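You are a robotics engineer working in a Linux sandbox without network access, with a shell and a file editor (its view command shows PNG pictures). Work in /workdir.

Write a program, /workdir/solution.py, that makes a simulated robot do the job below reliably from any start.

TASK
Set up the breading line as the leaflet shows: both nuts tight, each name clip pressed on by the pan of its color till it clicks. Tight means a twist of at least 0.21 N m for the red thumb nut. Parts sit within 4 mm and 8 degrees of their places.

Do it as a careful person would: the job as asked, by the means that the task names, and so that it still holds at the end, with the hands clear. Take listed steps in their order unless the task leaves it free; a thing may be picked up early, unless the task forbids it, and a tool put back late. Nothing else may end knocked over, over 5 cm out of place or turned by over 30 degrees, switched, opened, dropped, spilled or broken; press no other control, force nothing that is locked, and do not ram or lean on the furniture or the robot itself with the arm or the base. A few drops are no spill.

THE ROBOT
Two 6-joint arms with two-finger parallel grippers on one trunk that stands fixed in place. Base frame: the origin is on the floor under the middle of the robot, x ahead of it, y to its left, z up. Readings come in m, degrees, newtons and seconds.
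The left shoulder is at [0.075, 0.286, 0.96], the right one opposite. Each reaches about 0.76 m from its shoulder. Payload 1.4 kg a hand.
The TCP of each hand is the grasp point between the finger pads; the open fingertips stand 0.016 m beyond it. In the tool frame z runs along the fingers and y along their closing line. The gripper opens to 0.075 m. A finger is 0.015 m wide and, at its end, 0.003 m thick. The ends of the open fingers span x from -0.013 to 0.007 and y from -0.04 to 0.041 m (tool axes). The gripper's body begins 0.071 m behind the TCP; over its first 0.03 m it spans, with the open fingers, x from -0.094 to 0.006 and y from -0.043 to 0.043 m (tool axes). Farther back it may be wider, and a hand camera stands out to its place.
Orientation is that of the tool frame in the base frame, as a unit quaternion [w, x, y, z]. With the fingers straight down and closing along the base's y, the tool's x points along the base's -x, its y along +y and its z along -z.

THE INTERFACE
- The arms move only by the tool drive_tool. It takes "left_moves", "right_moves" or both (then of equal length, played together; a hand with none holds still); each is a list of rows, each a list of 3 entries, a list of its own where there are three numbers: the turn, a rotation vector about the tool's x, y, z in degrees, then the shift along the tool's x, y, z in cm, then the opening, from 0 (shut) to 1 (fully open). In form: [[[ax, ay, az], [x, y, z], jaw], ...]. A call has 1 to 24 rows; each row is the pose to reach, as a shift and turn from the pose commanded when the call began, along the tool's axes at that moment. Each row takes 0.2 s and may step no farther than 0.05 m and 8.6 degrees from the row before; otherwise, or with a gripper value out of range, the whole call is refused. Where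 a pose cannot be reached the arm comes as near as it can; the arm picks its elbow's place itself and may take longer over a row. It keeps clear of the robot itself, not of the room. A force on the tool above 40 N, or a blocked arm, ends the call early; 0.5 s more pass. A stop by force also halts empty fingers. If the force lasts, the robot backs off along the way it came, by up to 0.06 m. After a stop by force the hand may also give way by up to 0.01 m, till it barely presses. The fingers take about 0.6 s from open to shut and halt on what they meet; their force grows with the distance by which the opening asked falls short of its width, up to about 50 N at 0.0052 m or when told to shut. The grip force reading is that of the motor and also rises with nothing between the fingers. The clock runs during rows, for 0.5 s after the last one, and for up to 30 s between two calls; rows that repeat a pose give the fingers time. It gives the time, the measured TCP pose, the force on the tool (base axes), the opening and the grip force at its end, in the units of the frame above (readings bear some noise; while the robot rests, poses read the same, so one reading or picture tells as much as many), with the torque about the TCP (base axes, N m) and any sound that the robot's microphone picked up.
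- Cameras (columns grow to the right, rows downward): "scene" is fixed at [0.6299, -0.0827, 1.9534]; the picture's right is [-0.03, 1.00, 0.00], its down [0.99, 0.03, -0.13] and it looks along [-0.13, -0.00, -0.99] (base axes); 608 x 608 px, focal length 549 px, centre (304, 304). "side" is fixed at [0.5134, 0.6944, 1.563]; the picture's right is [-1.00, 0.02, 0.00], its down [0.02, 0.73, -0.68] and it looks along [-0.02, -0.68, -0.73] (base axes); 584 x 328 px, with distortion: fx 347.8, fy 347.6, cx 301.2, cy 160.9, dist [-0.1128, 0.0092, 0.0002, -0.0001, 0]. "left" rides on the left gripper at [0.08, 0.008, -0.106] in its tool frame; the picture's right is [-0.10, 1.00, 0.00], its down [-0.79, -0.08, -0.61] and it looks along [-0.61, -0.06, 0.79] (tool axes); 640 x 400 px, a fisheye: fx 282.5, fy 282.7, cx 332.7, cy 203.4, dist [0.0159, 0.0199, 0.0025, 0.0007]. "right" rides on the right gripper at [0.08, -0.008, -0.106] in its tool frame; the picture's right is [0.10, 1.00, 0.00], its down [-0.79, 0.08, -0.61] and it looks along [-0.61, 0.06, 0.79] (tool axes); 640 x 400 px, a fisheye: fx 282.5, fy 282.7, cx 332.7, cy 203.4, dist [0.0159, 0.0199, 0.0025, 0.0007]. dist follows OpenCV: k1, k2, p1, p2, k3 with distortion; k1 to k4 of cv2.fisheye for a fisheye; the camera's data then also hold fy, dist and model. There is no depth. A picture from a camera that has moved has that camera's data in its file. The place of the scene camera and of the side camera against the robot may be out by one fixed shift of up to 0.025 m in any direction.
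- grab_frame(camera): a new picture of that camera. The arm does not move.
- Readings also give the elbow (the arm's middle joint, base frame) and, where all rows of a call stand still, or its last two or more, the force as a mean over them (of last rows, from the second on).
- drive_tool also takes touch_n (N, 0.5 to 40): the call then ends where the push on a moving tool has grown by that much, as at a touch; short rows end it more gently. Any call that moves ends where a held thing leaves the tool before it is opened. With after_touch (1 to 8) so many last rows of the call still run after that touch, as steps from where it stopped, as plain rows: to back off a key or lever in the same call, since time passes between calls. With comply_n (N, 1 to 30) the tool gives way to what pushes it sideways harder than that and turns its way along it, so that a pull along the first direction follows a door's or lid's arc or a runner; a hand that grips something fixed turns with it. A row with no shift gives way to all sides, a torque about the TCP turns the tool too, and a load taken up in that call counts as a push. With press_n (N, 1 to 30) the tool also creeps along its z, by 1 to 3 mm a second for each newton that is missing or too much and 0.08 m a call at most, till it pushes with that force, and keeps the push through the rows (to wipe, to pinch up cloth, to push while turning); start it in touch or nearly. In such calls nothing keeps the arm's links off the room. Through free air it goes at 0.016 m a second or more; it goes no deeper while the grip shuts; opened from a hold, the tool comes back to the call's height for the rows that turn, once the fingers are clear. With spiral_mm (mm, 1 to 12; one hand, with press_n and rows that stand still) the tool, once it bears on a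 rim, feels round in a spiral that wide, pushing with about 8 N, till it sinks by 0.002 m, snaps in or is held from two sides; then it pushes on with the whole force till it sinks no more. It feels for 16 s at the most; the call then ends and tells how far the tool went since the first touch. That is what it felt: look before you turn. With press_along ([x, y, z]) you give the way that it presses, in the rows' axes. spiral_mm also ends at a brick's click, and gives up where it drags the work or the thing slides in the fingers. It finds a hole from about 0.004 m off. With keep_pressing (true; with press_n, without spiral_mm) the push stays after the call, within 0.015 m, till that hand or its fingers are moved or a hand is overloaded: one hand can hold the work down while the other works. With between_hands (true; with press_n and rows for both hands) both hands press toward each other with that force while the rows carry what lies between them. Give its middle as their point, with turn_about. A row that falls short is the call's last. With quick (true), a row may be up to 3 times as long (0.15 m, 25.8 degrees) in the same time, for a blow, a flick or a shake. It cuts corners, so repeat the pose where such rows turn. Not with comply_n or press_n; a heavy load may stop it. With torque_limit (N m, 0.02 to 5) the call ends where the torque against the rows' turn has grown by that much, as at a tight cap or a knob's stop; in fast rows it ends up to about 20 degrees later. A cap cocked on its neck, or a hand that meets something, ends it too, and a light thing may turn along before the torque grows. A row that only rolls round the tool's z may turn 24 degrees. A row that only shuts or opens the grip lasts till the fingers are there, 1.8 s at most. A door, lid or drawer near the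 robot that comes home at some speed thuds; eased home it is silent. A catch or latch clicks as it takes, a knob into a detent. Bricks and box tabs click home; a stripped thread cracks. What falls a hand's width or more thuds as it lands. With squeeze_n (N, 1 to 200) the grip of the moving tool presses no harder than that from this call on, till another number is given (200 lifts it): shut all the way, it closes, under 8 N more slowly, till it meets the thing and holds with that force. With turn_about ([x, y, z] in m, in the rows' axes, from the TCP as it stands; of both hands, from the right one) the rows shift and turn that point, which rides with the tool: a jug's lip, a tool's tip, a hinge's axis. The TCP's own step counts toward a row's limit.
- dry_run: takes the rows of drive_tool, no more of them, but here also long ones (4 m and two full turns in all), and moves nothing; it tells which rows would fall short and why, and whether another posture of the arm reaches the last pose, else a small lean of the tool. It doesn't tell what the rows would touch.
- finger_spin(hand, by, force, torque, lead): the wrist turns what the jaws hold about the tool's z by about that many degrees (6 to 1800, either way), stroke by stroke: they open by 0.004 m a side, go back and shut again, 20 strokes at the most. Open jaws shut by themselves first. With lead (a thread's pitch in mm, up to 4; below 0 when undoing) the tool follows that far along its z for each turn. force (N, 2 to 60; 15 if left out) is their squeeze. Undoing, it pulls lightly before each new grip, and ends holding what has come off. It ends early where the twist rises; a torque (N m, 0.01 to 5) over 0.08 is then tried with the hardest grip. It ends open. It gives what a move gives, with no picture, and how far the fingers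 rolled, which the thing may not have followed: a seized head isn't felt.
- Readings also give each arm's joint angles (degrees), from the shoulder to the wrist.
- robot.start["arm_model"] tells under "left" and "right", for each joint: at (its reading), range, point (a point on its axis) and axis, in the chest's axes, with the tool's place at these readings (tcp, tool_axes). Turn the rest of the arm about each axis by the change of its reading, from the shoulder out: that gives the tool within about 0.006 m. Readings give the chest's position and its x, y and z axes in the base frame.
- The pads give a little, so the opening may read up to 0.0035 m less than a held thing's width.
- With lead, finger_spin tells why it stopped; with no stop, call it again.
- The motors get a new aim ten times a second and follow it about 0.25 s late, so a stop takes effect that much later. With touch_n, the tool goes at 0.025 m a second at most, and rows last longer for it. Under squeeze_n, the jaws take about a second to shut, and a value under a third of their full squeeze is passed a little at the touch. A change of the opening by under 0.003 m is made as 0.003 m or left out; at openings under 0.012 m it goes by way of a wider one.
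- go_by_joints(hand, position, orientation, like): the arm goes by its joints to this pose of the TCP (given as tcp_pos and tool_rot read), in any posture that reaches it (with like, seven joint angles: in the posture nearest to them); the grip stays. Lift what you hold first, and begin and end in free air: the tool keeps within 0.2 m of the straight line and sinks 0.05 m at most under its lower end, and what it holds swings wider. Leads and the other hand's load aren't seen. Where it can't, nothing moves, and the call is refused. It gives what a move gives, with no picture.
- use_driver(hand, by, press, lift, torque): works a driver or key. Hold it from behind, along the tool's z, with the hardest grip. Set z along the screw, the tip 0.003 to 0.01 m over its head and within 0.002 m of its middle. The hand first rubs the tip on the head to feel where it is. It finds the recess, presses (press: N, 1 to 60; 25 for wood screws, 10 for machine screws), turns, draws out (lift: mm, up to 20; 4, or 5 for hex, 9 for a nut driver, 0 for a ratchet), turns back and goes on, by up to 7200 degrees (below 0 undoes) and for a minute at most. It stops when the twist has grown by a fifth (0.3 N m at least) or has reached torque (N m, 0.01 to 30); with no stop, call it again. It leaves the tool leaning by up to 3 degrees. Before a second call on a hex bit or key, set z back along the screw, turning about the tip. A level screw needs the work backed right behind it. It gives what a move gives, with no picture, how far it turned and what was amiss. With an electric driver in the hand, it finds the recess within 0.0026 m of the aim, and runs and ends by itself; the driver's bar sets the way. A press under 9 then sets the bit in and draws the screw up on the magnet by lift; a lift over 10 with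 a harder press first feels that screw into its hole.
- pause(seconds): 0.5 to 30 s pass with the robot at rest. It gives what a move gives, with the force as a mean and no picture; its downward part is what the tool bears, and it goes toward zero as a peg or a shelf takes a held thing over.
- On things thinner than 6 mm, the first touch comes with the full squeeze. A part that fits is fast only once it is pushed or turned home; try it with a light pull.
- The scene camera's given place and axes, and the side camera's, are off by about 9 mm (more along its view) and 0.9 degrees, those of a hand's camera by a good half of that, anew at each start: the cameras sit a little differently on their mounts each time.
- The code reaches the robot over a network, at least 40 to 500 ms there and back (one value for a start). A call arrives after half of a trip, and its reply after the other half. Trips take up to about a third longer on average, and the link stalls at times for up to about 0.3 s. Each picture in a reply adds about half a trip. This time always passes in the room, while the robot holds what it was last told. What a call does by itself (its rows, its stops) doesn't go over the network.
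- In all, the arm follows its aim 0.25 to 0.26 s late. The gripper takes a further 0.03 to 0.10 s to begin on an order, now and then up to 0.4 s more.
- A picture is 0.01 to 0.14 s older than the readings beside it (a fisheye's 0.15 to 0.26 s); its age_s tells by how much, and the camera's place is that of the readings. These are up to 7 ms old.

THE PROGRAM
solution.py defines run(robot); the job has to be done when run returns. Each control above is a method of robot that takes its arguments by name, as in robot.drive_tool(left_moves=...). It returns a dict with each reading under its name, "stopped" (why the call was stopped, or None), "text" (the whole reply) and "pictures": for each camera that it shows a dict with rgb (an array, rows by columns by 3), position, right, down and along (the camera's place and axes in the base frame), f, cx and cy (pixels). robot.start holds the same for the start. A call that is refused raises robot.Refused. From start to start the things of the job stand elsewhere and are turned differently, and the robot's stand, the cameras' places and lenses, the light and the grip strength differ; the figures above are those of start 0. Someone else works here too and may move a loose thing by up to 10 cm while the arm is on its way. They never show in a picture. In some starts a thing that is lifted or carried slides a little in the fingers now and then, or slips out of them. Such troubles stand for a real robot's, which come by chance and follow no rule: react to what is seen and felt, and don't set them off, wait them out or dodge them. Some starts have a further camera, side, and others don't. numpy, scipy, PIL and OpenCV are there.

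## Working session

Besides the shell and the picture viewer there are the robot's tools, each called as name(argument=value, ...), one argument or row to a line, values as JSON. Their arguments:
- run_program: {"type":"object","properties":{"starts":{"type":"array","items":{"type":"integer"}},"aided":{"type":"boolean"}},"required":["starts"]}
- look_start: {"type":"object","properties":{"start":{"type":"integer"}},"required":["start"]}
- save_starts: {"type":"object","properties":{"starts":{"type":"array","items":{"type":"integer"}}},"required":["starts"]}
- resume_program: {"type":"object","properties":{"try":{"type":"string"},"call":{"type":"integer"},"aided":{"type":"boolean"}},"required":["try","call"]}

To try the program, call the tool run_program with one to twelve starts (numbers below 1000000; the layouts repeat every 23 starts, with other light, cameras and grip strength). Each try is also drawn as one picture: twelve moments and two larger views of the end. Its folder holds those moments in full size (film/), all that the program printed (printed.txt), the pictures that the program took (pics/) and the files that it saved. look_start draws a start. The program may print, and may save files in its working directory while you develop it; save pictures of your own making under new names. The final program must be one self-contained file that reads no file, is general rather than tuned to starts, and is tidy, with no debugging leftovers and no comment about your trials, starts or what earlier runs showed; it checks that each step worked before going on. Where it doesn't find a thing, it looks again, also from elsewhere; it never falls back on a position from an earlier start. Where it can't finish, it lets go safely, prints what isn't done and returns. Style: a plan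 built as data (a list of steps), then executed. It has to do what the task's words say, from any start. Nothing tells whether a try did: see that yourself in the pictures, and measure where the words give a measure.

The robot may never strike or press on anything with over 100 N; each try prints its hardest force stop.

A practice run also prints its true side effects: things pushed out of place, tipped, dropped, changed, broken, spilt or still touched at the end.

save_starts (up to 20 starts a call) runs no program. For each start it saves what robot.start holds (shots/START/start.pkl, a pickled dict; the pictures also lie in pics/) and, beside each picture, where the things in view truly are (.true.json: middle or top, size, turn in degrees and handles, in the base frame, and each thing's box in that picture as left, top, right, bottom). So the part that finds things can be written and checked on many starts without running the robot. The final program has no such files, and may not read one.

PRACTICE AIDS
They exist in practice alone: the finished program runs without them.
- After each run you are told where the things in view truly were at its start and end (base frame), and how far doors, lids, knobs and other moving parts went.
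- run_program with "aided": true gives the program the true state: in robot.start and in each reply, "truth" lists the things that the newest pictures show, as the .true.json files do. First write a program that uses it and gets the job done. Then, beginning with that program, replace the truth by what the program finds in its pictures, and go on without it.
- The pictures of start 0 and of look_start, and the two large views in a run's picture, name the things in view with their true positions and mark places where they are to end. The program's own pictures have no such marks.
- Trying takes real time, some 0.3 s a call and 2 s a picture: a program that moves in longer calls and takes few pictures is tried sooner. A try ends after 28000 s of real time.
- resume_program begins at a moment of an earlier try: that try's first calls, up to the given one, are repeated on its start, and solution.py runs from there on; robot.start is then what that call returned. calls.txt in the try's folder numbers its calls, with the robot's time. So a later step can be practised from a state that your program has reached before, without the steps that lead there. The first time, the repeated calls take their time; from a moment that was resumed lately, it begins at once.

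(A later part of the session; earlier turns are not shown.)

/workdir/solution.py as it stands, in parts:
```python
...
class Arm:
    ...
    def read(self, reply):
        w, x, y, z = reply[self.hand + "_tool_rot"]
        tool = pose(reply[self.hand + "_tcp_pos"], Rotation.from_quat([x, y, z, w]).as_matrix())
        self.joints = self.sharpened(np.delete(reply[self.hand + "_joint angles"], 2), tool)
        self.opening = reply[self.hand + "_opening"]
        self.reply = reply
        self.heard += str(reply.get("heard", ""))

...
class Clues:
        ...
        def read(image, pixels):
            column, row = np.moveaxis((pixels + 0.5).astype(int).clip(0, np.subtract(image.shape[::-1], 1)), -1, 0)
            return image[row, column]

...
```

View /workdir/v/a.png

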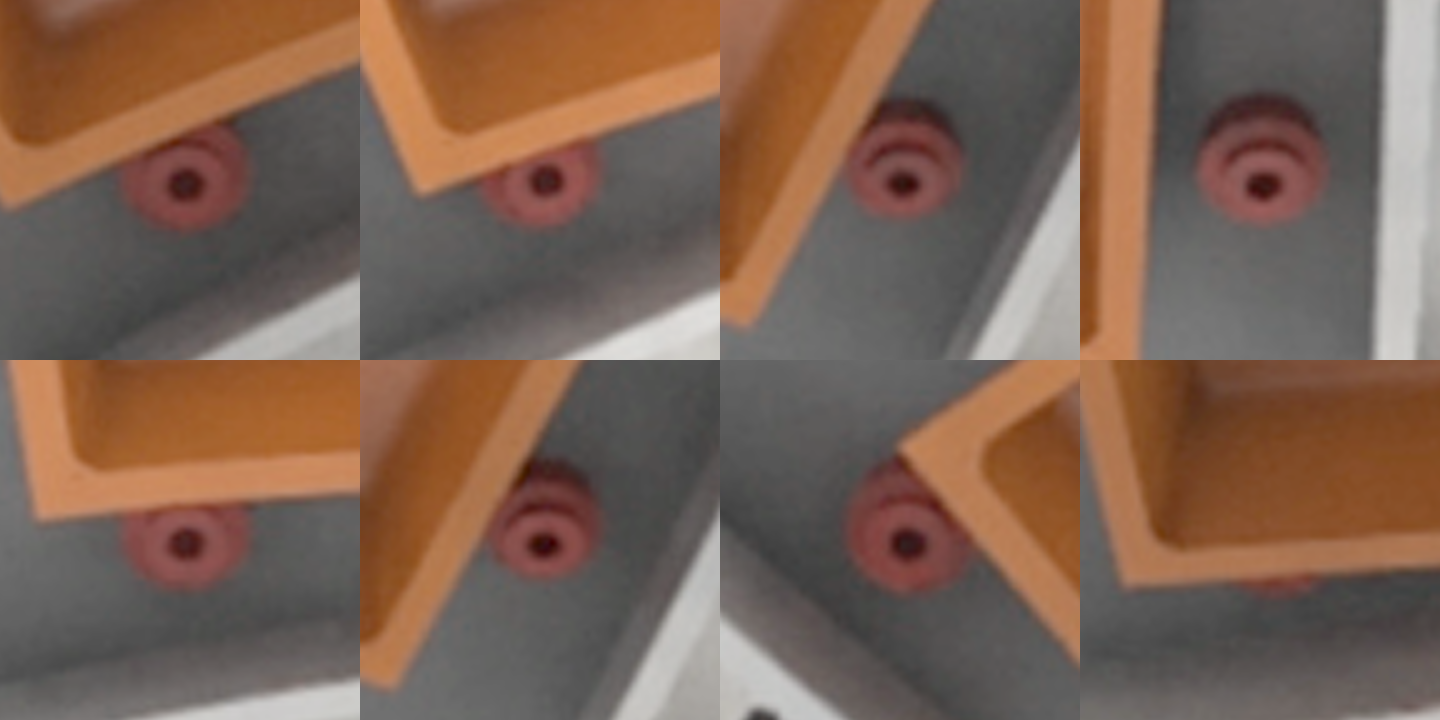

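```bash
cd /workdir && wc -l src/*.py && awk 'length>120{print FILENAME": "FNR}' src/*.py; cat dev/smoke.py; cat src/*.py > solution.py && python -c "import ast;ast.parse(open('solution.py').read())" && python -m pyflakes solution.py 2>&1 | head
```

```text
    96 src/a_geo.py
    98 src/b_shapes.py
    57 src/c_kin.py
   228 src/d_view.py
    48 src/e_gripper.py
   251 src/f_arm.py
   136 src/g_parts.py
   129 src/h_find.py
   239 src/i_world.py
    58 src/j_terrain.py
    79 src/j_u_lost.py
   269 src/k_choose.py
   404 src/l_handle.py
   328 src/m_plan.py
  2420 total
exec(open('/workdir/dev/offline.py').read())
class Sim:
    class Refused(Exception): pass
    def __init__(s,n):
        s.start=load(n); s.q={h:np.delete(s.start[h+'_joint angles'],2) for h in SIDE}; s.T={h:forward(h,s.q[h]) for h in SIDE}; s.o={h:.075 for h in SIDE}; s.t=0; s.width=0.02; s.n=0; s.tq=0
    def reply(s):
        d=dict(stopped=None,text='',heard='snap',time_s=s.t); s.n+=1
        for h in SIDE:
            T=forward(h,s.q[h]); x,y,z,w=Rotation.from_matrix(T[:3,:3]).as_quat()
            d.update({h+'_tool_rot':[w,x,y,z],h+'_tcp_pos':T[:3,3],h+'_joint angles':np.insert(s.q[h],2,0),h+'_opening':s.o[h],h+'_torque':[0,0,s.tq],h+'_ft_force':[0,0,0]})
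        return d
    def go_by_joints(s,**k): return s.reply()
    def drive_tool(s,**k):
        for h in SIDE:
            if h+'_moves' in k:
                r=k[h+'_moves']; T0=s.T[h]; b=FRICTION*np.random.uniform(.85,1.15,6)
                for row in r:
                    s.T[h]=T0@pose(np.array(row[1])/100,turn(np.array(row[0])*DEG)); c=backward(h,s.T[h])[0]-DROOP; w=b+LOADED_FRICTION*SHOULDER*np.sin(c.clip(0)*DEG); s.q[h]=np.clip(s.q[h],c-w,c+w)
                s.o[h]=r[-1][2]*.075 or s.width; s.t+=len(r)*.2+.8
        return s.reply()
def look(self,arm,target=None):
    self.robot.t+=.6
    for p in self.parts.values():
        p.seen=p.matched=20.
        if p.holder: p.pose=p.holder.tool@p.in_hand
    import types; return types.SimpleNamespace(blank_others=lambda b:None)
World.check_name=lambda *a:None; World.look=look; Part.refitted=lambda s,*a:s; World.survey_again=lambda s:None
_s=shut_on
def shut_on(arm,part,width,*k): arm.robot.width=width; arm.robot.tq=0.6*(len(part.twists)>28); _s(arm,part,width,*k)
held_fast=lambda *a:True
_mv=move
def move(w,p,way,seat=None): print('  ',p.name,way.arm.hand,'%.0f'%way.cost,way.spot is None,end=';'); _mv(w,p,way,seat)
_tf=tow_frame
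def tow_frame(w,t): _tf(w,t); print('tow',t.frames[-1][:2,3],w.frame.pose[:2,3])
for s in map(int,sys.argv[1:]):
    W0=truth_world(s); R=Sim(s); W=World(R); W.leaflet=W0.leaflet
    for n,p in W.parts.items(): p.pose=W0.parts[n].pose
    W.outline_table(); t0=time.time()
    for k in range(1,len(PLAN)): print(PLAN[k][0],carry_out(W,k),round(R.t),R.n,round(time.time()-t0))
python3.13: No module named pyflakes
```

```bash
cd /workdir && cat src/l_handle.py
```

```text
# ---------------------------------------------------------------- carrying parts

ROUGH, HOVER, FIRMEST_PUSH = spread(3, 3, 3, 3), 0.004, 31
OFFSETS = np.vstack(np.mgrid[-10:10.1:0.5, -10:10.1:0.5].T) * MM


def cloud_of(arm):
    """The cloud of the hand with what it holds, or else with its fingers both as they are and as they will be."""
    points, levels = hand_cloud(round(arm.opening / MM))
    if arm.load:
        held = apply(arm.load.in_hand, arm.load.shape.points[::2])
        more = held, np.zeros(len(held), int)
    else:
        more = hand_cloud(round(arm.jaw / MM))
    return np.vstack([points, more[0]]), np.r_[levels, more[1]]


def height_to_clear(world, arm, tool, extra=5):
    """How far the hand has to be over a pose to be clear of everything there."""
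    return max(0.0, -world.terrain().headroom(tool, cloud_of(arm), extra))


def rise(world, arm, more=0.005):
    """Lifts the hand gently out of what stands around it."""
    arm.line(raised(arm.tool, height_to_clear(world, arm, arm.tool) + more), STEADY)


def travel(world, arm, goal):
    """Goes to a true pose by the lowest way that is clear."""
    terrain, cloud, start = world.terrain(), cloud_of(arm), arm.tool
    for level in min(start[2, 3], goal[2, 3]) + np.arange(0, 0.25, 0.015):
        up, down = (arm.straight(end, raised(end, max(level - end[2, 3], 0))) for end in (start, goal))
        across = np.linspace(up[-1], down[-1], int(np.abs(up[-1] - down[-1]).max() / 1.5) + 2)
        if terrain.headroom(np.array([arm.tool_at(joints) for joints in across]), cloud, 4).min() > 0.012:
            break
    arm.follow(np.vstack([up[1:], down[::-1]]), BRISK)


def park(world, arms):
    for arm in arms:
        if np.abs(arm.joints - PARKED).max() > 10:
            travel(world, arm, arm.tool_at(PARKED))


def hover_over(world, arm, part, grasp, opening):
    """Brings the open fingers to just over a part, guided by the hand's camera."""
    park(world, [other for other in world.arms if other is not arm])
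    arm.jaw = min(opening, FULL_OPENING)
    height = height_to_clear(world, arm, part.pose @ grasp)
    travel(world, arm, raised(part.pose @ grasp, height + 0.022))
    fit = world.look(arm, part)
    part.confirm(in_view=True)
    if part.kind is CLIP:
        world.check_name(part, fit)
    arm.settle(raised(part.pose @ grasp, height + 0.006), SNUG * 1.5)
    world.look(arm)
    part.confirm()
    arm.settle(raised(part.pose @ grasp, height + 0.006), SNUG * (2, 2, 3, 2, 2, 2))


def reach_for(world, arm, part, grasp, opening):
    """Brings the open fingers round a part; the sides of one that lies askew are neared along its own upright."""
    aslant = part.askew and abs(grasp[2, 1]) < 0.5
    before = raised(grasp, 0.022 * aslant)
    hover_over(world, arm, part, before, opening)
    if aslant:
        arm.settle(part.pose @ before, SNUG * 1.5)
        world.look(arm)
        arm.settle(part.pose @ before, SNUG * 1.5)
    arm.settle(part.pose @ grasp, SNUG * 1.5)
    world.look(arm)
    part.confirm()
    arm.settle(part.pose @ grasp, SNUG * 1.2)
    if arm.tool[2, 3] > (part.pose @ grasp)[2, 3] + 0.005:
        raise Trouble(f"the fingers do not get round the {part.name}")


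def shut_on(arm, part, width, squeeze=None):
    """Shuts the fingers, and makes sure that they hold something of the right width."""
    arm.grip(0, squeeze_n=squeeze or part.kind.squeeze)
    if not max(width - 0.005, 0.001) < arm.opening < width + 0.004:
        raise Trouble(f"the fingers did not close on the {part.name}")


def pick(world, arm, part, approach, grasp, width, room):
    """Takes hold of a part, lifts it a little, and makes sure that it came along."""
    reach_for(world, arm, part, approach, width + room)
    shut_on(arm, part, width)
    arm.load, arm.empty_bias = part, arm.bias
    part.holder, part.carrier, part.seat, part.askew = arm, "camera", None, False
    # Shut fingers centre the part and square it up; along the pads it stays as it was seen.
    off = gap(inverse(part.pose @ approach) @ arm.tool, np.eye(4))
    part.in_hand = inverse(grasp @ nudge(np.eye(4), off * (1, 0, 1, 0, 1, 0)))
    part.pose = arm.tool @ part.in_hand
    part.loosen(2 if room > FINGER_ROOM else 0.6, 2)
    arm.settle(raised(arm.tool, 0.015), ROUGH * 1.5, tries=3)
    world.look(arm, part)
    part.confirm()


def draw_nearer(world, part):
    """Draws a part that is beyond grasp some way nearer under the shut fingertips, if they can get onto it.
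    The hand lies on its side for that, which keeps its camera off the table."""
    spots = apply(part.pose, 0.7 * part.kind.footprint[::2] + EZ * (part.kind.face_height + 0.009))
    ways = list(itertools.product(range(-60, 61, 15), range(45, 66, 5), (-90, 90)))
    tools = np.array([[hand_pose(spot, heading, pitch) @ pose(-0.007 * EZ, rot_z(roll))
                       for heading, pitch, roll in ways] for spot in spots])
    shifts = np.array([pose(rot_z(heading) @ EX * -0.06) for heading, _, _ in ways])
    costs = tool_costs(world.arms, world.terrain(), tools, 0, world.floor_room(shifts @ part.pose, part) > 0.003)
    way = best_way(world, costs + length(spots - part.pose[:3, 3])[:, None] / 0.01)
    if np.isfinite(way.cost):
        arm, shift = way.arm, shifts[way.twist]
        reach_for(world, arm, part, inverse(part.pose) @ tools[way.grasp, way.twist], 0)
        arm.dip(0.008, push=3)
        arm.bear(arm.straight(arm.tool, shift @ arm.tool)[1:], -3 * EZ)
        arm.relax()
        part.pose = shift @ part.pose


def best_goal(world, arm, goals, prices, room):
    """Of some poses for the part in hand, in any of its turns, the one that suits the arm best."""
    part = arm.load
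    goals = goals[:, None] @ part.kind.turns
    tools, terrain = goals @ inverse(part.in_hand), world.terrain()
    costs = np.minimum(reach_cost(arm, tools), 100) + prices[:, None]
    costs += np.minimum(clearance_cost(terrain, tools, arm.opening + room), 8)
    costs -= np.minimum(terrain.headroom(tools, hand_cloud(round((arm.opening + room) / MM))), 0) / MM
    best = np.unravel_index(costs.argmin(), costs.shape)
    if costs[best] > 50:
        raise Trouble(f"the {part.name} cannot be put down the way it is held")
    return goals[best]


def carry_over(world, arm, goal):
    """Brings the part in hand to safely over a pose, and looks."""
    part, tool = arm.load, goal @ inverse(arm.load.in_hand)
    travel(world, arm, raised(tool, max(HOVER, height_to_clear(world, arm, tool)) + 0.015))
    part.cov[:6, :6] += np.diag((3 * SLIPPING) ** 2)
    world.look(arm, part)


def close_in(world, arm, goal, tolerance):
    """Brings the part in hand to where a short dip ends at goal(), a pose that follows from what each picture shows."""
    def tool(over):
        return pose(arm.slope() * over) @ goal() @ inverse(arm.load.in_hand)

    for over in (2 * HOVER, HOVER, HOVER, HOVER):
        arm.settle(tool(over), tolerance * (1.5 if over > HOVER else 1), tries=4)
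        world.look(arm)
        if length(arm.scale(tolerance * (1, 1, 2, 1, 1, 1)) @ gap(tool(HOVER), arm.tool)) < 1.2:
            break


def let_go(world, arm, room, resting):
    """Opens the fingers, lifts them clear, and looks for the part near where it should come to rest."""
    part = arm.load
    arm.relax()
    arm.grip(max(arm.opening + room + 0.002, 0.013))
    arm.load, arm.bias, part.holder, part.pose = None, arm.empty_bias, None, resting
    part.carrier = "frame" if resting[2, 3] > TABLE + 0.003 else None
    part.doubt(part.seat.settling if part.seat else SURVEYED)
    rise(world, arm, 0.01)
    world.look(arm, part)


def set_down(world, arm, spots, prices):
    """Stands the part in hand on the table or the frame's deck, at the best of some spots."""
    part, spot = arm.load, best_goal(world, arm, spots, prices, RELEASE_ROOM)
    carry_over(world, arm, raised(spot, 0.003))
    close_in(world, arm, lambda: raised(spot, 0.003), ROUGH)
    arm.bear(arm.straight(arm.tool, spot @ inverse(part.in_hand))[1:])
    at = arm.tool @ part.in_hand
    let_go(world, arm, RELEASE_ROOM, flat_pose(*at[:2, 3], yaw_of(at), spot[2, 3]))
    part.confirm()


def stand_up(world, guard):
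    """Takes the toppled guard by the upper edge of its foot, and tips it about the lower edge, on a free spot,
    till it falls upright. Tells whether it could."""
    side, middle, terrain = np.sign(guard.pose[2, 1]), GUARD.outline[1].mean(), world.terrain(guard)
    upper, lower = pose((0, middle + 0.016 * side, 0.0025), rot_x(-90 * side)), pose((0, middle - 0.0175 * side, 0))
    # Pictures tell little of the height and roll of a long edge, but the foot rests on what is under it.
    lying = flat_pose(*(guard.pose @ upper)[:2, 3], yaw_of(guard.pose)) @ inverse(upper)
    guard.pose = guard.refuge = raised(lying, -terrain.headroom(lying, (GUARD.footprint, 0)))
    guard.doubt(spread(4, 0.7, 0.7, 3))
    guard.cov[3:6, 3:6] += np.outer(lying[:3, 0], lying[:3, 0]) * (6 * DEG) ** 2

    ways = list(itertools.product(range(-75, 76, 25), (0, 180), (-10, 0, 10, 20, 28)))
    grasps = upper @ np.array([hand_pose(EX * x * MM, heading, pitch) for x, heading, pitch in ways])
    tipped = lower @ pose(rotation=rot_x(28 * side)) @ inverse(lower)
    spots, _, costs = free_spots(world, guard, None)
    spots, costs = spots[costs.argsort()[:600]], np.sort(costs)[:600]
    costs += tool_costs(world.arms, terrain, spots[:, None] @ GUARD.grasps[GUARD.costs < 0.8], 0.016).min((0, 2))
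    picks = tool_costs(world.arms, terrain, guard.pose @ grasps, 0.03)[:, None] + np.abs(ways)[:, 0] / 30
    puts = tool_costs(world.arms, terrain, spots[:, None] @ tipped @ grasps, 0.013, np.isfinite(picks))
    costs = picks + puts + costs[:, None]
    if not np.isfinite(costs).any():
        return False
    hand, spot, grasp = np.unravel_index(costs.argmin(), costs.shape)

    arm, goal = world.arms[hand], spots[spot] @ tipped
    pick(world, arm, guard, grasps[grasp], grasps[grasp], 0.005, 0.025)
    carry_over(world, arm, raised(goal, 0.003))
    close_in(world, arm, lambda: raised(goal, 0.003), ROUGH)
    arm.dip(guard.pose[2, 3] - goal[2, 3] + 0.002, push=2)
    arm.relax()
    arm.grip(0.024)
    arm.bear(arm.straight(arm.tool, pose(arm.tool[:3, 2] * (-0.03, -0.03, 0)) @ arm.tool)[1:], -2 * EZ)
    let_go(world, arm, 0, spots[spot])
    guard.confirm()
    park(world, [arm])
    world.survey_again()
    return True


def misfit(world, part, seat):
    """How far a part is from its seat: a shift and a turn in the frame's axes."""
    at = inverse(world.frame.pose) @ (part.holder.tool @ part.in_hand if part.holder else part.pose)
    miss = min((gap(at, seat.pose @ way) for way in part.kind.turns), key=lambda miss: length(miss[3:]))
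    return miss * (1, 1, 1, 1, 1, part.kind.period > 0)


def held_fast(world, arm, seat):
    """Whether the part in hand stays on its seat when it is pushed to either side."""
    joints, places = arm.joints, []
    for side in (-1, 1):
        arm.lean(joints, 3.5 * side * arm.tool[:3, 1] - 2.5 * EZ, 4)
        world.look(arm, world.frame)
        places.append(misfit(world, arm.load, seat)[:2])
    arm.lean(joints, -2.5 * EZ, 3)
    return length(places[1] - places[0]) < 3 * MM and length(places[0]) < 7 * MM


def lower_onto(arm, tool, rim, snug):
    """Lets the hand down past a rim at some height over a pose, and on to that pose.
    Into a snug seat it goes under a light push, for as long as it sinks."""
    arm.dip(arm.tool[2, 3] - tool[2, 3] - rim + 0.005)
    before = np.inf
    while snug and 0.5 * MM < (height := arm.tool[2, 3] - tool[2, 3]) < before - 0.7 * MM:
        arm.dip(0.002, push=1.5)
        before = height
    if not snug:
        arm.bear(arm.straight(arm.tool, tool)[1:])


def next_offset(world, arm, seat, misses):
    """Where the part in hand most likely seems to be when it truly is over its seat, given the offsets and heights
    at which it has met the rim. Pictures tell least about its distance, and that shows in the rim's height."""
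    sight = unit(arm.load.pose[:3, 3] - (arm.tool @ arm.mount)[:3, 3]) @ world.frame.pose[:3, :3]
    cov = np.outer(sight, sight) * (3 * MM) ** 2 + np.diag(seat.doubt ** 2)
    errors = np.c_[OFFSETS, np.full(len(OFFSETS), misses[-1][2] - seat.entry - 0.7 * MM)]
    chances = 1 / (4 + (errors @ inverse(cov) * errors).sum(1)) ** 3
    for miss in misses:
        chances *= 1 - 0.85 * np.exp(-(length(OFFSETS - miss[:2]) / seat.play) ** 2)
    return OFFSETS[chances.argmax()]


def clicked(arm):
    """Whether a catch was heard to take, and not to let go again since."""
    return max(arm.heard.rfind("snap"), arm.heard.rfind("click")) > arm.heard.rfind("pop")


def press_home(arm):
    """Pushes the clip in hand down ever harder. Tells whether it has clicked."""
    joints = arm.joints
    for push in range(6, 50, 4):
        arm.lean(joints, -push * EZ, 5)
        if clicked(arm) or length(arm.reply[arm.hand + "_ft_force"]) > FIRMEST_PUSH:
            break
    arm.lean(joints, -2 * EZ, 9)
    return clicked(arm)


def goes_home(world, arm, seat):
    """Whether a part that has sunk into its seat is truly on it. A clip is pressed on for that."""
    if seat.kind is CLIP:
        return press_home(arm)
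    return seat.kind is not NUT or held_fast(world, arm, seat)


def centre(world, arm, goal):
    """Corrects the sideways drift of a part that has been lowered into a seat with play, just over goal()."""
    for _ in range(3):
        miss = gap(goal(), arm.tool @ arm.load.in_hand)
        if length(miss[:2]) < 1.3 * MM and miss[2] > -0.004:
            break
        arm.settle(raised(goal(), 0.001) @ inverse(arm.load.in_hand), spread(1, 3, 3, 2), tries=4)
        world.look(arm)


def insert(world, arm, seat):
    """Puts the part in hand on its seat and lets it go.
    Where it meets the rim, it is lifted and tried a little aside."""
    part, frame = arm.load, world.frame
    local = inverse(frame.pose) @ best_goal(world, arm, frame.pose @ seat.goals, seat.prices, seat.room)
    release, rim, offset, misses = (local - seat.pose)[2, 3], seat.entry, np.zeros(2), []

    def goal(height):
        return frame.pose @ pose((*offset, height - release)) @ local

    carry_over(world, arm, goal(rim))
    for _ in range(12):
        part.confirm()
        close_in(world, arm, lambda: goal(rim), seat.tolerance)
        part.confirm()
        frame.confirm()
        arm.heard = ""
        lower_onto(arm, goal(release) @ inverse(part.in_hand), rim - release, seat.snug)
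        world.look(arm, part if part.kind is GUARD else frame)
        miss = misfit(world, part, seat)[:3]
        deep_enough = release + 0.005 if seat.entry - release > 0.008 else rim - 1.7 * MM
        if miss[2] < deep_enough and length(miss[:2]) < 0.008 and goes_home(world, arm, seat):
            if not seat.snug:
                offset = np.zeros(2)
                centre(world, arm, lambda: goal(release))
            turned = min(part.kind.turns, key=lambda way: length(gap(local, seat.pose @ way)[3:]))
            part.seat = seat
            return let_go(world, arm, seat.room, raised(frame.pose @ seat.pose @ turned, seat.thread))
        misses.append((*offset, miss[2]))
        rim = np.clip(np.max(misses, 0)[2], seat.entry - 0.001, seat.entry + 0.005)
        offset = next_offset(world, arm, seat, misses)
        arm.relax()
        arm.line(raised(arm.tool, max(rim + 0.005 - miss[2], 0.005)))
    raise Trouble(f"the {part.name} does not go onto its seat")


# ---------------------------------------------------------------- the frame and the nuts

THREAD_PITCH, TIGHT_TWIST = 1.2 * MM, 0.22


def tow_frame(world, tow):
    """Pinches a web of the frame's deck and draws the frame along, with no more force than it takes."""
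    arm, frame = tow.arm, world.frame
    reach_for(world, arm, frame, FRAME.grasps[tow.grasp], FRAME.widths[tow.grasp] + FINGER_ROOM)
    shut_on(arm, frame, FRAME.widths[tow.grasp])
    start, held = arm.tool, inverse(frame.pose) @ arm.tool
    point = (held @ inverse(PINCH))[:3, 3]
    way, total = unit(tow.shift), length(tow.shift)
    first, pull, trim, done = frame.pose, 8.0, np.zeros(6), 0.0
    while done < total - 0.004 and pull < 34:
        here, aim = (arm.joints_for(towed(first, point, way * far)[-1] @ held)[0]
                     for far in (done, min(done + 0.012, total)))
        trim += 0.6 * (here - arm.joints)
        arm.lean(aim + trim, pull * way, 4)
        moved = (arm.tool @ inverse(PINCH) - start @ inverse(PINCH))[:3, 3] @ way - done
        done += moved
        pull += np.clip((0.009 - moved) / 0.005, -2, 1.5)
        world.move_frame(towed(first, point, way * done)[-1])
    arm.relax(9)
    arm.grip(FRAME.widths[tow.grasp] + FINGER_ROOM)
    for part in world.parts.values():
        if part is frame or part.carrier:
            part.doubt(spread(5, 0.2, 0.1, 4) if part is frame else SURVEYED)
    rise(world, arm, 0.04)
    world.look(arm, frame)
    frame.confirm()


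def screw_down(world, nut):
    """Gives a nut some strokes down its stud. At the bottom the grip hardens till it meets enough twist."""
    tools = world.frame.pose @ nut.seat.pose @ STROKES
    costs, firsts, spans = stroke_costs(tool_costs(world.arms, world.terrain(nut), tools, STROKE_OPENING))
    for hand, pitch in nut.slips:
        costs[hand, pitch] += MISHAP_COST
    if costs.min() > 100 or len(nut.twists) > 150:
        raise Trouble(f"the {nut.name} cannot be turned tight")
    hand, pitch, first, span = np.unravel_index(costs.argmin(), costs.shape)
    arm, stroke = world.arms[hand], STROKES[pitch, firsts[first]:firsts[first] + spans[span] + 1][::-1]

    def set_height(height):
        nut.pose = raised(world.frame.pose @ nut.seat.pose, np.clip(height, 0, nut.seat.thread))
        nut.doubt(spread(0.3, 0.7, 0.2, 0))
        return misfit(world, nut, nut.seat)[2]

    set_height(misfit(world, nut, nut.seat)[2])
    nut.slips.append((hand, pitch))
    back = stroke[len(stroke) // 2::-1]
    reach_for(world, arm, nut, back[0], STROKE_OPENING)
    height = set_height(misfit(world, nut, nut.seat)[2])
    for _ in range(16):
        if nut.stalls and len(stroke) > 9:
            stroke, back = stroke[1:-1], back[:-1]
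        arm.follow(arm.joints_for(nut.pose @ back)[0][1:], STEADY)
        shut_on(arm, nut, NUT.widths[0], min(25 + 8 * nut.stalls, 200))
        arm.bear(arm.joints_for(nut.pose @ stroke)[0][1:], -EZ * (height > 0.0055), STEADY)
        nut.twists.append(arm.reply[arm.hand + "_torque"][2])
        arm.jaw = STROKE_OPENING
        arm.relax()
        running = np.median(nut.twists[:12])
        if height < 2.5 * MM:
            twists = np.array(nut.twists[-2:]) - running
            nut.stalls += twists[-1] > TIGHT_TWIST / 2
            nut.tight = twists.min() > (2 if nut.stalls < 6 else 1) * TIGHT_TWIST
        if nut.tight:
            print(f"The {nut.name} stood a twist of {max(nut.twists[-nut.stalls:]) - running:.2f} N m.")
            break
        height, back = set_height(height - THREAD_PITCH * spans[span] * 6 / 360), stroke[::-1]
    nut.slips.pop()
    nut.doubt(spread(0.3, 1, 0.2, 0))
    rise(world, arm)
    world.look(arm, nut)
```

```bash
cd /workdir && cat src/m_plan.py
```

```text
# ---------------------------------------------------------------- the plan

class Seat:
    """Where one of some alike parts belongs, in mm from the frame's foot.
    entry: how far over its place the part meets its seat. releases: how far over it the part may be let go.
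    play: how far aside it still goes in. doubt: how well pictures show it there, along the frame's axes.
    leans: by how many degrees it may be tipped as it goes on.
    thread: how far over its place it comes to rest before it is screwed down."""

    def __init__(self, names, place, entry, releases, play=3, doubt=(3, 3, 10), leans=(0,), room=RELEASE_ROOM,
                 thread=0):
        self.names, self.pose, self.entry, self.thread = names, pose(np.multiply(place, MM)), entry * MM, thread * MM
        self.kind, self.room = next(kind for name, kind, _ in PARTS if name in names), room
        self.play, self.doubt, self.snug = play * MM, np.multiply(doubt, MM), play < 3
        self.drifts = self.kind in (SIFTER, DRAINER, BRIDGE)
        self.settling = spread(2, 2, 1.5, 2.5) if self.snug or self.kind is CUP else spread(2, 0.1, 0.2, 2.5)
        self.tolerance = spread(*((0.9, 1.5) if self.snug else (1.5, 2.5)), 2, 0.6 if self.kind is GUARD else 1.5)
        ways = [(raised(self.pose, height * MM) @ pose(rotation=rot_x(lean)),
                 (lean / 7) ** 2 + (height - releases[0]) / 5) for height in releases for lean in leans]
        self.goals, self.prices = map(np.array, zip(*ways))
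        self.steepness = (np.maximum(self.kind.pitches - 28 - max(leans) / 2.5, 0) / 6) ** 2


def wake(world):
    """Has each arm learn where its camera and its hand truly are, and finds the parts."""
    for arm in world.arms:
        side = SIDE[arm.hand]
        arm.resync()
        arm.swing(arm.joints_for(hand_pose((0.45, 0.32 * side, 1.12), -5 * side, 72))[0])
        arm.mount, _ = arm.find_mount()
        arm.swing(PARKED)
    world.survey()
    for arm in world.arms:
        side = SIDE[arm.hand]
        for x, y, z, heading, pitch in ((0.38, 0.3, 0.99, 0, 0), (0.42, 0.1, 0.96, -80, 10)):
            arm.swing(arm.joints_for(hand_pose((x, y * side, z), heading * side, pitch))[0])
            world.look(arm, world.frame)
        arm.swing(PARKED)
    return True


def look_down_on(world, point, height, target, along=0):
    """Takes the handier camera to a height over a point, and looks for a part, as nearly along a heading as it can."""
    ways = list(itertools.product((0, 10, 20, 35), (0.02, 0.05, 0.08, 0.12, 0.17, 0.24, 0.33), range(-100, 101, 20)))
    views = np.array([hand_pose(point + rot_z(heading) @ (-back, 0, height), heading, pitch)
                      for pitch, back, heading in ways])
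    pitch, back, heading = np.transpose(ways)
    costs = pitch / 3 + ((back - 0.055) / 0.045) ** 2 + 12 * np.sin((heading - along) * DEG) ** 2
    if target.lost_at is not None:
        eyes = (views @ world.arms[0].mount)[:, :3, 3]
        costs += 15 * world.terrain(target).hidden_share(apply(target.pose, target.shape.points), eyes)
        target = world.frame
    way = best_way(world, (costs + tool_costs(world.arms, world.terrain(), views, FULL_OPENING))[..., None])
    if np.isinf(way.cost):
        raise Trouble("neither hand gets near enough for a look")
    park(world, [arm for arm in world.arms if arm is not way.arm])
    way.arm.jaw = FULL_OPENING
    travel(world, way.arm, views[way.grasp])
    return world.look(way.arm, target)


def check_guard(world):
    """Looks across the guard from close by, to tell which way it faces and where along its length it lies."""
    guard = world.parts["guard"]
    fit = look_down_on(world, guard.pose[:3, 3], 0.17, guard, yaw_of(guard.pose) + 90)
    fit.blank_others(guard)
    starts = [at @ pose(EX * shift * MM)
              for at in (guard.pose, GUARD.turned_round(guard.pose)) for shift in range(-105, 106, 15)]
    guard.adopt(max((guard.refitted(fit, start) for start in starts), key=lambda trial: trial.matched))
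    guard.confirm(in_view=True, least=FAIRLY_SEEN)
    return True


# How far aside of a lost part, how high over the table and along which heading a hand looks for it.
SEARCH_LOOKS = (0, 0.22, 0), (0.08, 0.22, 0), (-0.08, 0.22, 0), (0, 0.16, -60), (0, 0.16, 60), (0, 0.15, 0)


def hunt(world, part):
    """Looks for a lost part from ever more sides, till a new picture bears out the pose that was found for it."""
    scene = world.scene_fit()
    clues = [Clues(scene, part)]
    likely = world.chart(scene.view).candidates(part.kind, part.colour, world.things(part))
    places = [(part.lost_at, width) for width in (0.02, 0.035, 0.06) * 4]
    places += [(at, 0.015) for at, score in likely if score > 0.1]
    part.lay(part.pose, world.frame)
    for aside, height, along in SEARCH_LOOKS:
        fit = look_down_on(world, np.r_[part.pose[:2, 3] + (0, aside), TABLE], height, part, along)
        clues.append(Clues(fit, part))
        trial = part.refitted(fit, part.pose)
        if part.askew or trial.seen <= IN_VIEW or trial.agreement < WELL_SEEN:
            part.lay(likeliest_pose(world.terrain(part), part, clues, places), world.frame)
            if trial.seen <= IN_VIEW or trial.agreement < 0.5 or not part.kind.alike(part.pose, trial.pose):
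                continue
        part.lay(trial.pose, world.frame)
        part.lost_at = None
        return
    raise Trouble(f"the {part.name} is nowhere to be seen")


def check_faint(world):
    """Looks from close by for the parts that the scene camera hardly showed."""
    for part in world.loose():
        if part.mark < PLAIN:
            part.lost_at = part.pose
            hunt(world, part)
    return True


def put_back(world, arm):
    """Stands the part in hand at its refuge if it has one, or else on a free spot nearby."""
    part = arm.load
    spots, _, costs = free_spots(world, part, None)
    costs += np.minimum(reach_cost(arm, spots[:, None] @ part.kind.turns @ inverse(part.in_hand)).min(1), 100)
    best = costs.argsort()[:30]
    refuges = [] if part.refuge is None else [part.refuge]
    set_down(world, arm, np.array([*refuges, *spots[best]]), np.r_[[0] * len(refuges), costs[best]])


def withdraw(world):
    """Puts down what is held and takes the hands away. What has left the fingers counts as lost."""
    for arm in world.arms:
        if arm.load and arm.opening > 0.001:
            try:
                put_back(world, arm)
            except Trouble as trouble:
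                print(trouble)
        arm.bias, arm.band = DROOP, FRICTION
        if part := arm.load:
            arm.load = part.holder = part.carrier = None
            part.pose = part.lost_at = arm.tool @ part.in_hand
        if np.abs(arm.joints - PARKED).max() > 10:
            arm.relax()
            if arm.opening > 0.001:
                arm.grip(max(arm.jaw, arm.opening + 0.008))
            rise(world, arm, 0.02)
    park(world, world.arms)


def recover(world):
    """Takes the hands away, finds everything anew, and stands up what has fallen anywhere but into its seat."""
    withdraw(world)
    lost = [part for part in world.parts.values() if part.askew or part.lost_at is not None]
    for part in lost:
        part.lost_at = part.pose if part.lost_at is None else part.lost_at
        part.pose, part.carrier = flat_pose(*part.pose[:2, 3], yaw_of(part.pose)), None
    world.survey_again()
    for part in lost:
        hunt(world, part)
        for seat in SEATS:
            if part.name in seat.names and not seat.snug and sits(world, part, seat):
                part.seat, part.carrier, part.askew = seat, "frame", False
        if part.askew and not (set_aside(world, part) or part.kind is GUARD and stand_up(world, part)):
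            raise Trouble(f"the {part.name} lies where it cannot be taken")
        park(world, world.arms)


def move(world, part, way, seat=None):
    """Takes a part to its seat, or to the way's spot. A grasp that has gone wrong is less liked from then on."""
    kind, part.refuge = part.kind, way.spot if part.askew else part.pose
    try:
        pick(world, way.arm, part, kind.approaches[way.grasp, way.twist], kind.grasps[way.grasp],
             kind.widths[way.grasp], finger_room(TWISTS[way.twist]))
        if way.spot is None:
            insert(world, way.arm, seat)
        else:
            set_down(world, way.arm, way.spot[None], np.zeros(1))
            part.moves += 1
    except Trouble:
        part.mishaps[way.arm.hand] += kind.kinship(way.grasp)
        raise


def set_aside(world, part, tow=None):
    """Stands a part on a free spot, out of the way of a tow if there is one. Tells whether it could."""
    frame = tow.frames[-1] if tow else world.frame.pose
    seats = [seat_costs(world, seat, frame) for seat in SEATS if part.name in seat.names]
    way = way_by_spot(world, part, pick_costs(world, part), np.min(seats, 0), tow)
    if np.isfinite(way.cost):
        move(world, part, way)
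    return np.isfinite(way.cost)


def bring_frame(world):
    """Takes one step toward having the frame within easy reach. Tells whether it is there."""
    fixed = []
    while tow := choose_tow(world, fixed):
        if not tow.blockers:
            tow_frame(world, tow)
            return False
        stuck = next((part for part in tow.blockers if not set_aside(world, part, tow)), None)
        if not stuck:
            return False
        fixed.append(stuck)
    return True


def sits(world, part, seat, within=0.004):
    miss = misfit(world, part, seat)
    miss[2] -= 0 if part.tight else np.clip(miss[2], 0, seat.thread)
    return not part.missing and length(miss[:2]) < within and abs(miss[2]) < 0.004 and length(miss[3:]) < 6 * DEG


def make_room(world, part, gain):
    """Sets aside a neighbour without which a part is easier to take by some gain. Tells whether it did."""
    def trouble(without):
        return -np.log(np.exp(-pick_costs(world, part, world.terrain(without))).sum() + 1e-20)

    before, part.hemmed = trouble(None), True
    gains = {other: before - trouble(other) - other.moves for other in world.loose()
             if other is not part and length(other.pose[:2, 3] - part.pose[:2, 3]) < 0.22}
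    return any(set_aside(world, other) for other in sorted(gains, key=gains.get)[::-1] if gains[other] > gain)


def fit_parts(world, seats):
    """Takes one step toward having a part on each of the seats. Tells whether they all have one."""
    empty = [seat for seat in seats if not any(part.seat is seat for part in world.parts.values())]
    if any(seat.kind is GUARD for seat in empty):
        check_guard(world)
    options = [(way_to_seat(world, world.parts[name], seat), world.parts[name], seat)
               for seat in empty for name in seat.names if not world.parts[name].seat]
    if not options:
        return True
    way, part, seat = min(options, key=lambda option: option[0].cost + hindrance(world, option[2], empty))
    if way.cost > 3 * HANDLING_COST and make_room(world, part, 2 * HANDLING_COST * np.isfinite(way.cost)):
        return False
    if not np.isfinite(way.cost):
        draw_nearer(world, part)
        part.lost_at = part.pose
        raise Trouble(f"the {part.name} was out of reach")
    move(world, part, way, seat)
    popped = part.kind is CLIP and not clicked(way.arm)
    if part.seat and (popped or not sits(world, part, seat, 0.009 if seat.drifts else 0.004)):
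        part.seat = None
        raise Trouble(f"the {part.name} does not sit right")
    if part.seat and seat.drifts and not sits(world, part, seat, min(2.6 + 0.3 * part.touch_ups, 4) * MM):
        part.seat, part.touch_ups = None, part.touch_ups + 1
        part.mishaps[way.arm.hand] += part.kind.kinship(way.grasp) / 3
    return False


def tighten_nuts(world):
    """Takes one step toward having both nuts tight. Tells whether they are."""
    slack = [part for part in world.seated() if part.kind is NUT and not part.tight]
    if slack:
        screw_down(world, slack[0])
    return not slack


def inspect(world):
    """Looks over the line from above, and takes the hands away. A part that has left its seat is fitted anew."""
    doubtful = [part for part in world.seated() if part.kind not in (GUARD, NUT)]
    for x in (-0.09, 0.13, 0.02):
        if doubtful:
            look_down_on(world, apply(world.frame.pose, (x, 0, 0)), 0.17, world.frame)
            doubtful = [part for part in doubtful if part.seen < IN_VIEW or not sits(world, part, part.seat)]
    for part in doubtful:
        part.seat = part.seat if part.seen < IN_VIEW else None
    park(world, world.arms)
    return all(part.seat for part in doubtful)


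NUTS, BRIDGES = ("nut 1", "nut 2"), ("bridge 1", "bridge 2")
PREPARATION = [
    ("find the parts", wake),
    ("look again for faint parts", check_faint),
    ("see which way the splash guard faces", check_guard),
    ("bring the frame within reach", bring_frame),
]
PLAN = PREPARATION + [
    ("set the splash guard on its studs", fit_parts,
     [Seat(["guard"], (0, STUD_Y, DECK), 18, [8], 2, (4, 1.5, 4), range(-24, 25, 4), 0.018)]),
    ("set the thumb nuts on the studs", fit_parts,
     [Seat(NUTS, (x, STUD_Y, 64), 12, [6], 1.3, (1, 1, 0.7), thread=7) for x in (-STUD_X, STUD_X)]),
    ("tighten the thumb nuts", tighten_nuts),
    ("hang the pans in the frame", fit_parts,
     [Seat([name], (x, 0, 11), 47, [11, 17, 23])
      for name, x in zip(("white pan", "yellow pan", "orange pan"), WINDOWS)]),
    ("lay the grids in their pans", fit_parts,
     [Seat([name], (x, 0, 15), 45, [1, 8, 15, 22]) for name, x in zip(("sifting grid", "draining grid"), WINDOWS)]),
    ("set the drip bridges over the joints", fit_parts,
     [Seat(BRIDGES, (x, 0, 50), 10, [1]) for x in (-52.5, 52.5)]),
    ("press the name clips on", fit_parts,
     [Seat([name], (x, RIB_Y, DECK), 5.5, [1], 1.3, (1.2, 1.2, 1))
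      for name, x in zip(("starch clip", "egg clip", "crumbs clip"), WINDOWS)]),
    ("stand the fork cup in its hole", fit_parts, [Seat(["cup"], (*CUP_HOLE, FLOOR), 53, [2, 12, 22])]),
    ("check the whole line", inspect),
]
SEATS = tuple(seat for _, _, *lists in PLAN for seats in lists for seat in seats)
MOST_ROUNDS, MOST_TROUBLES = 60, 12


def carry_out(world, number):
    """Repeats a step of the plan till it reports its end, and recovers from troubles on the way.
    An earlier step of the assembly that has come undone goes first."""
    troubles = 0
    for _ in range(MOST_ROUNDS):
        try:
            if world.troubled and world.surveyed:
                recover(world)
            world.troubled = False
            if all(step(world, *arguments) for _, step, *arguments in PLAN[min(number, len(PREPARATION)):number + 1]):
                return True
        except (Trouble, world.robot.Refused, np.linalg.LinAlgError) as trouble:
            print(f"Trouble in '{PLAN[number][0]}': {trouble}")
            troubles, world.troubled = troubles + 1, True
        if troubles == MOST_TROUBLES:
            break
    return False


def give_up(world, number):
    """Lets go safely, and tells which steps are not done."""
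    for _ in range(3 * world.surveyed):
        try:
            withdraw(world)
            break
        except (Trouble, world.robot.Refused) as trouble:
            print(f"Trouble in letting go: {trouble}")
    print("Not done:", "; ".join(title for title, *_ in PLAN[number:]))


def run(robot):
    """Carries out the plan, step by step."""
    world = World(robot)
    for number in range(len(PLAN)):
        if not carry_out(world, number):
            return give_up(world, number)
    print("The breading line is set up.")
```

```bash
cd /workdir && export OMP_NUM_THREADS=1 OPENBLAS_NUM_THREADS=1 && sed -i 's/    W.outline_table(); t0=time.time()/    W.in_sight=np.ones(GROUND.shape[:2],bool); W.outline_table(); t0=time.time()/' dev/smoke.py && timeout 550 python dev/smoke.py 2 2>&1 | tail -30
```

```text
look again for faint parts True 0 0 0
see which way the splash guard faces True 11 3 0
   bridge 2 right 6 False;   nut 2 right 12 False;   guard left 28 False;   sifting grid right 6 False;   draining grid right 5 False;   bridge 2 right 7 False;   nut 2 right 5 False;   egg clip left 5 False;   crumbs clip right 6 False;   starch clip left 5 False;tow [ 0.5  -0.06] [ 0.49 -0.06]
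bring the frame within reach True 470 149 71
   guard left 16 False;   guard right 9 True;set the splash guard on its studs True 585 183 78
   nut 2 right 2 True;   nut 1 left 3 True;set the thumb nuts on the studs True 685 215 90
The nut 1 stood a twist of 0.60 N m.
The nut 2 stood a twist of 0.60 N m.
tighten the thumb nuts True 1572 484 95
   white pan left 1 True;   orange pan left 4 True;   yellow pan left 11 False;   yellow pan left 2 True;hang the pans in the frame True 1763 547 130
   draining grid right 1 True;   sifting grid right 1 True;lay the grids in their pans True 1862 577 132
   bridge 2 right 0 True;   bridge 1 right 1 True;set the drip bridges over the joints True 1952 607 135
   starch clip left 0 True;   crumbs clip right 0 True;   egg clip left 0 True;press the name clips on True 2118 659 139
   cup right 12 False;   cup right 0 True;stand the fork cup in its hole True 2207 686 148
check the whole line True 2231 692 149
```

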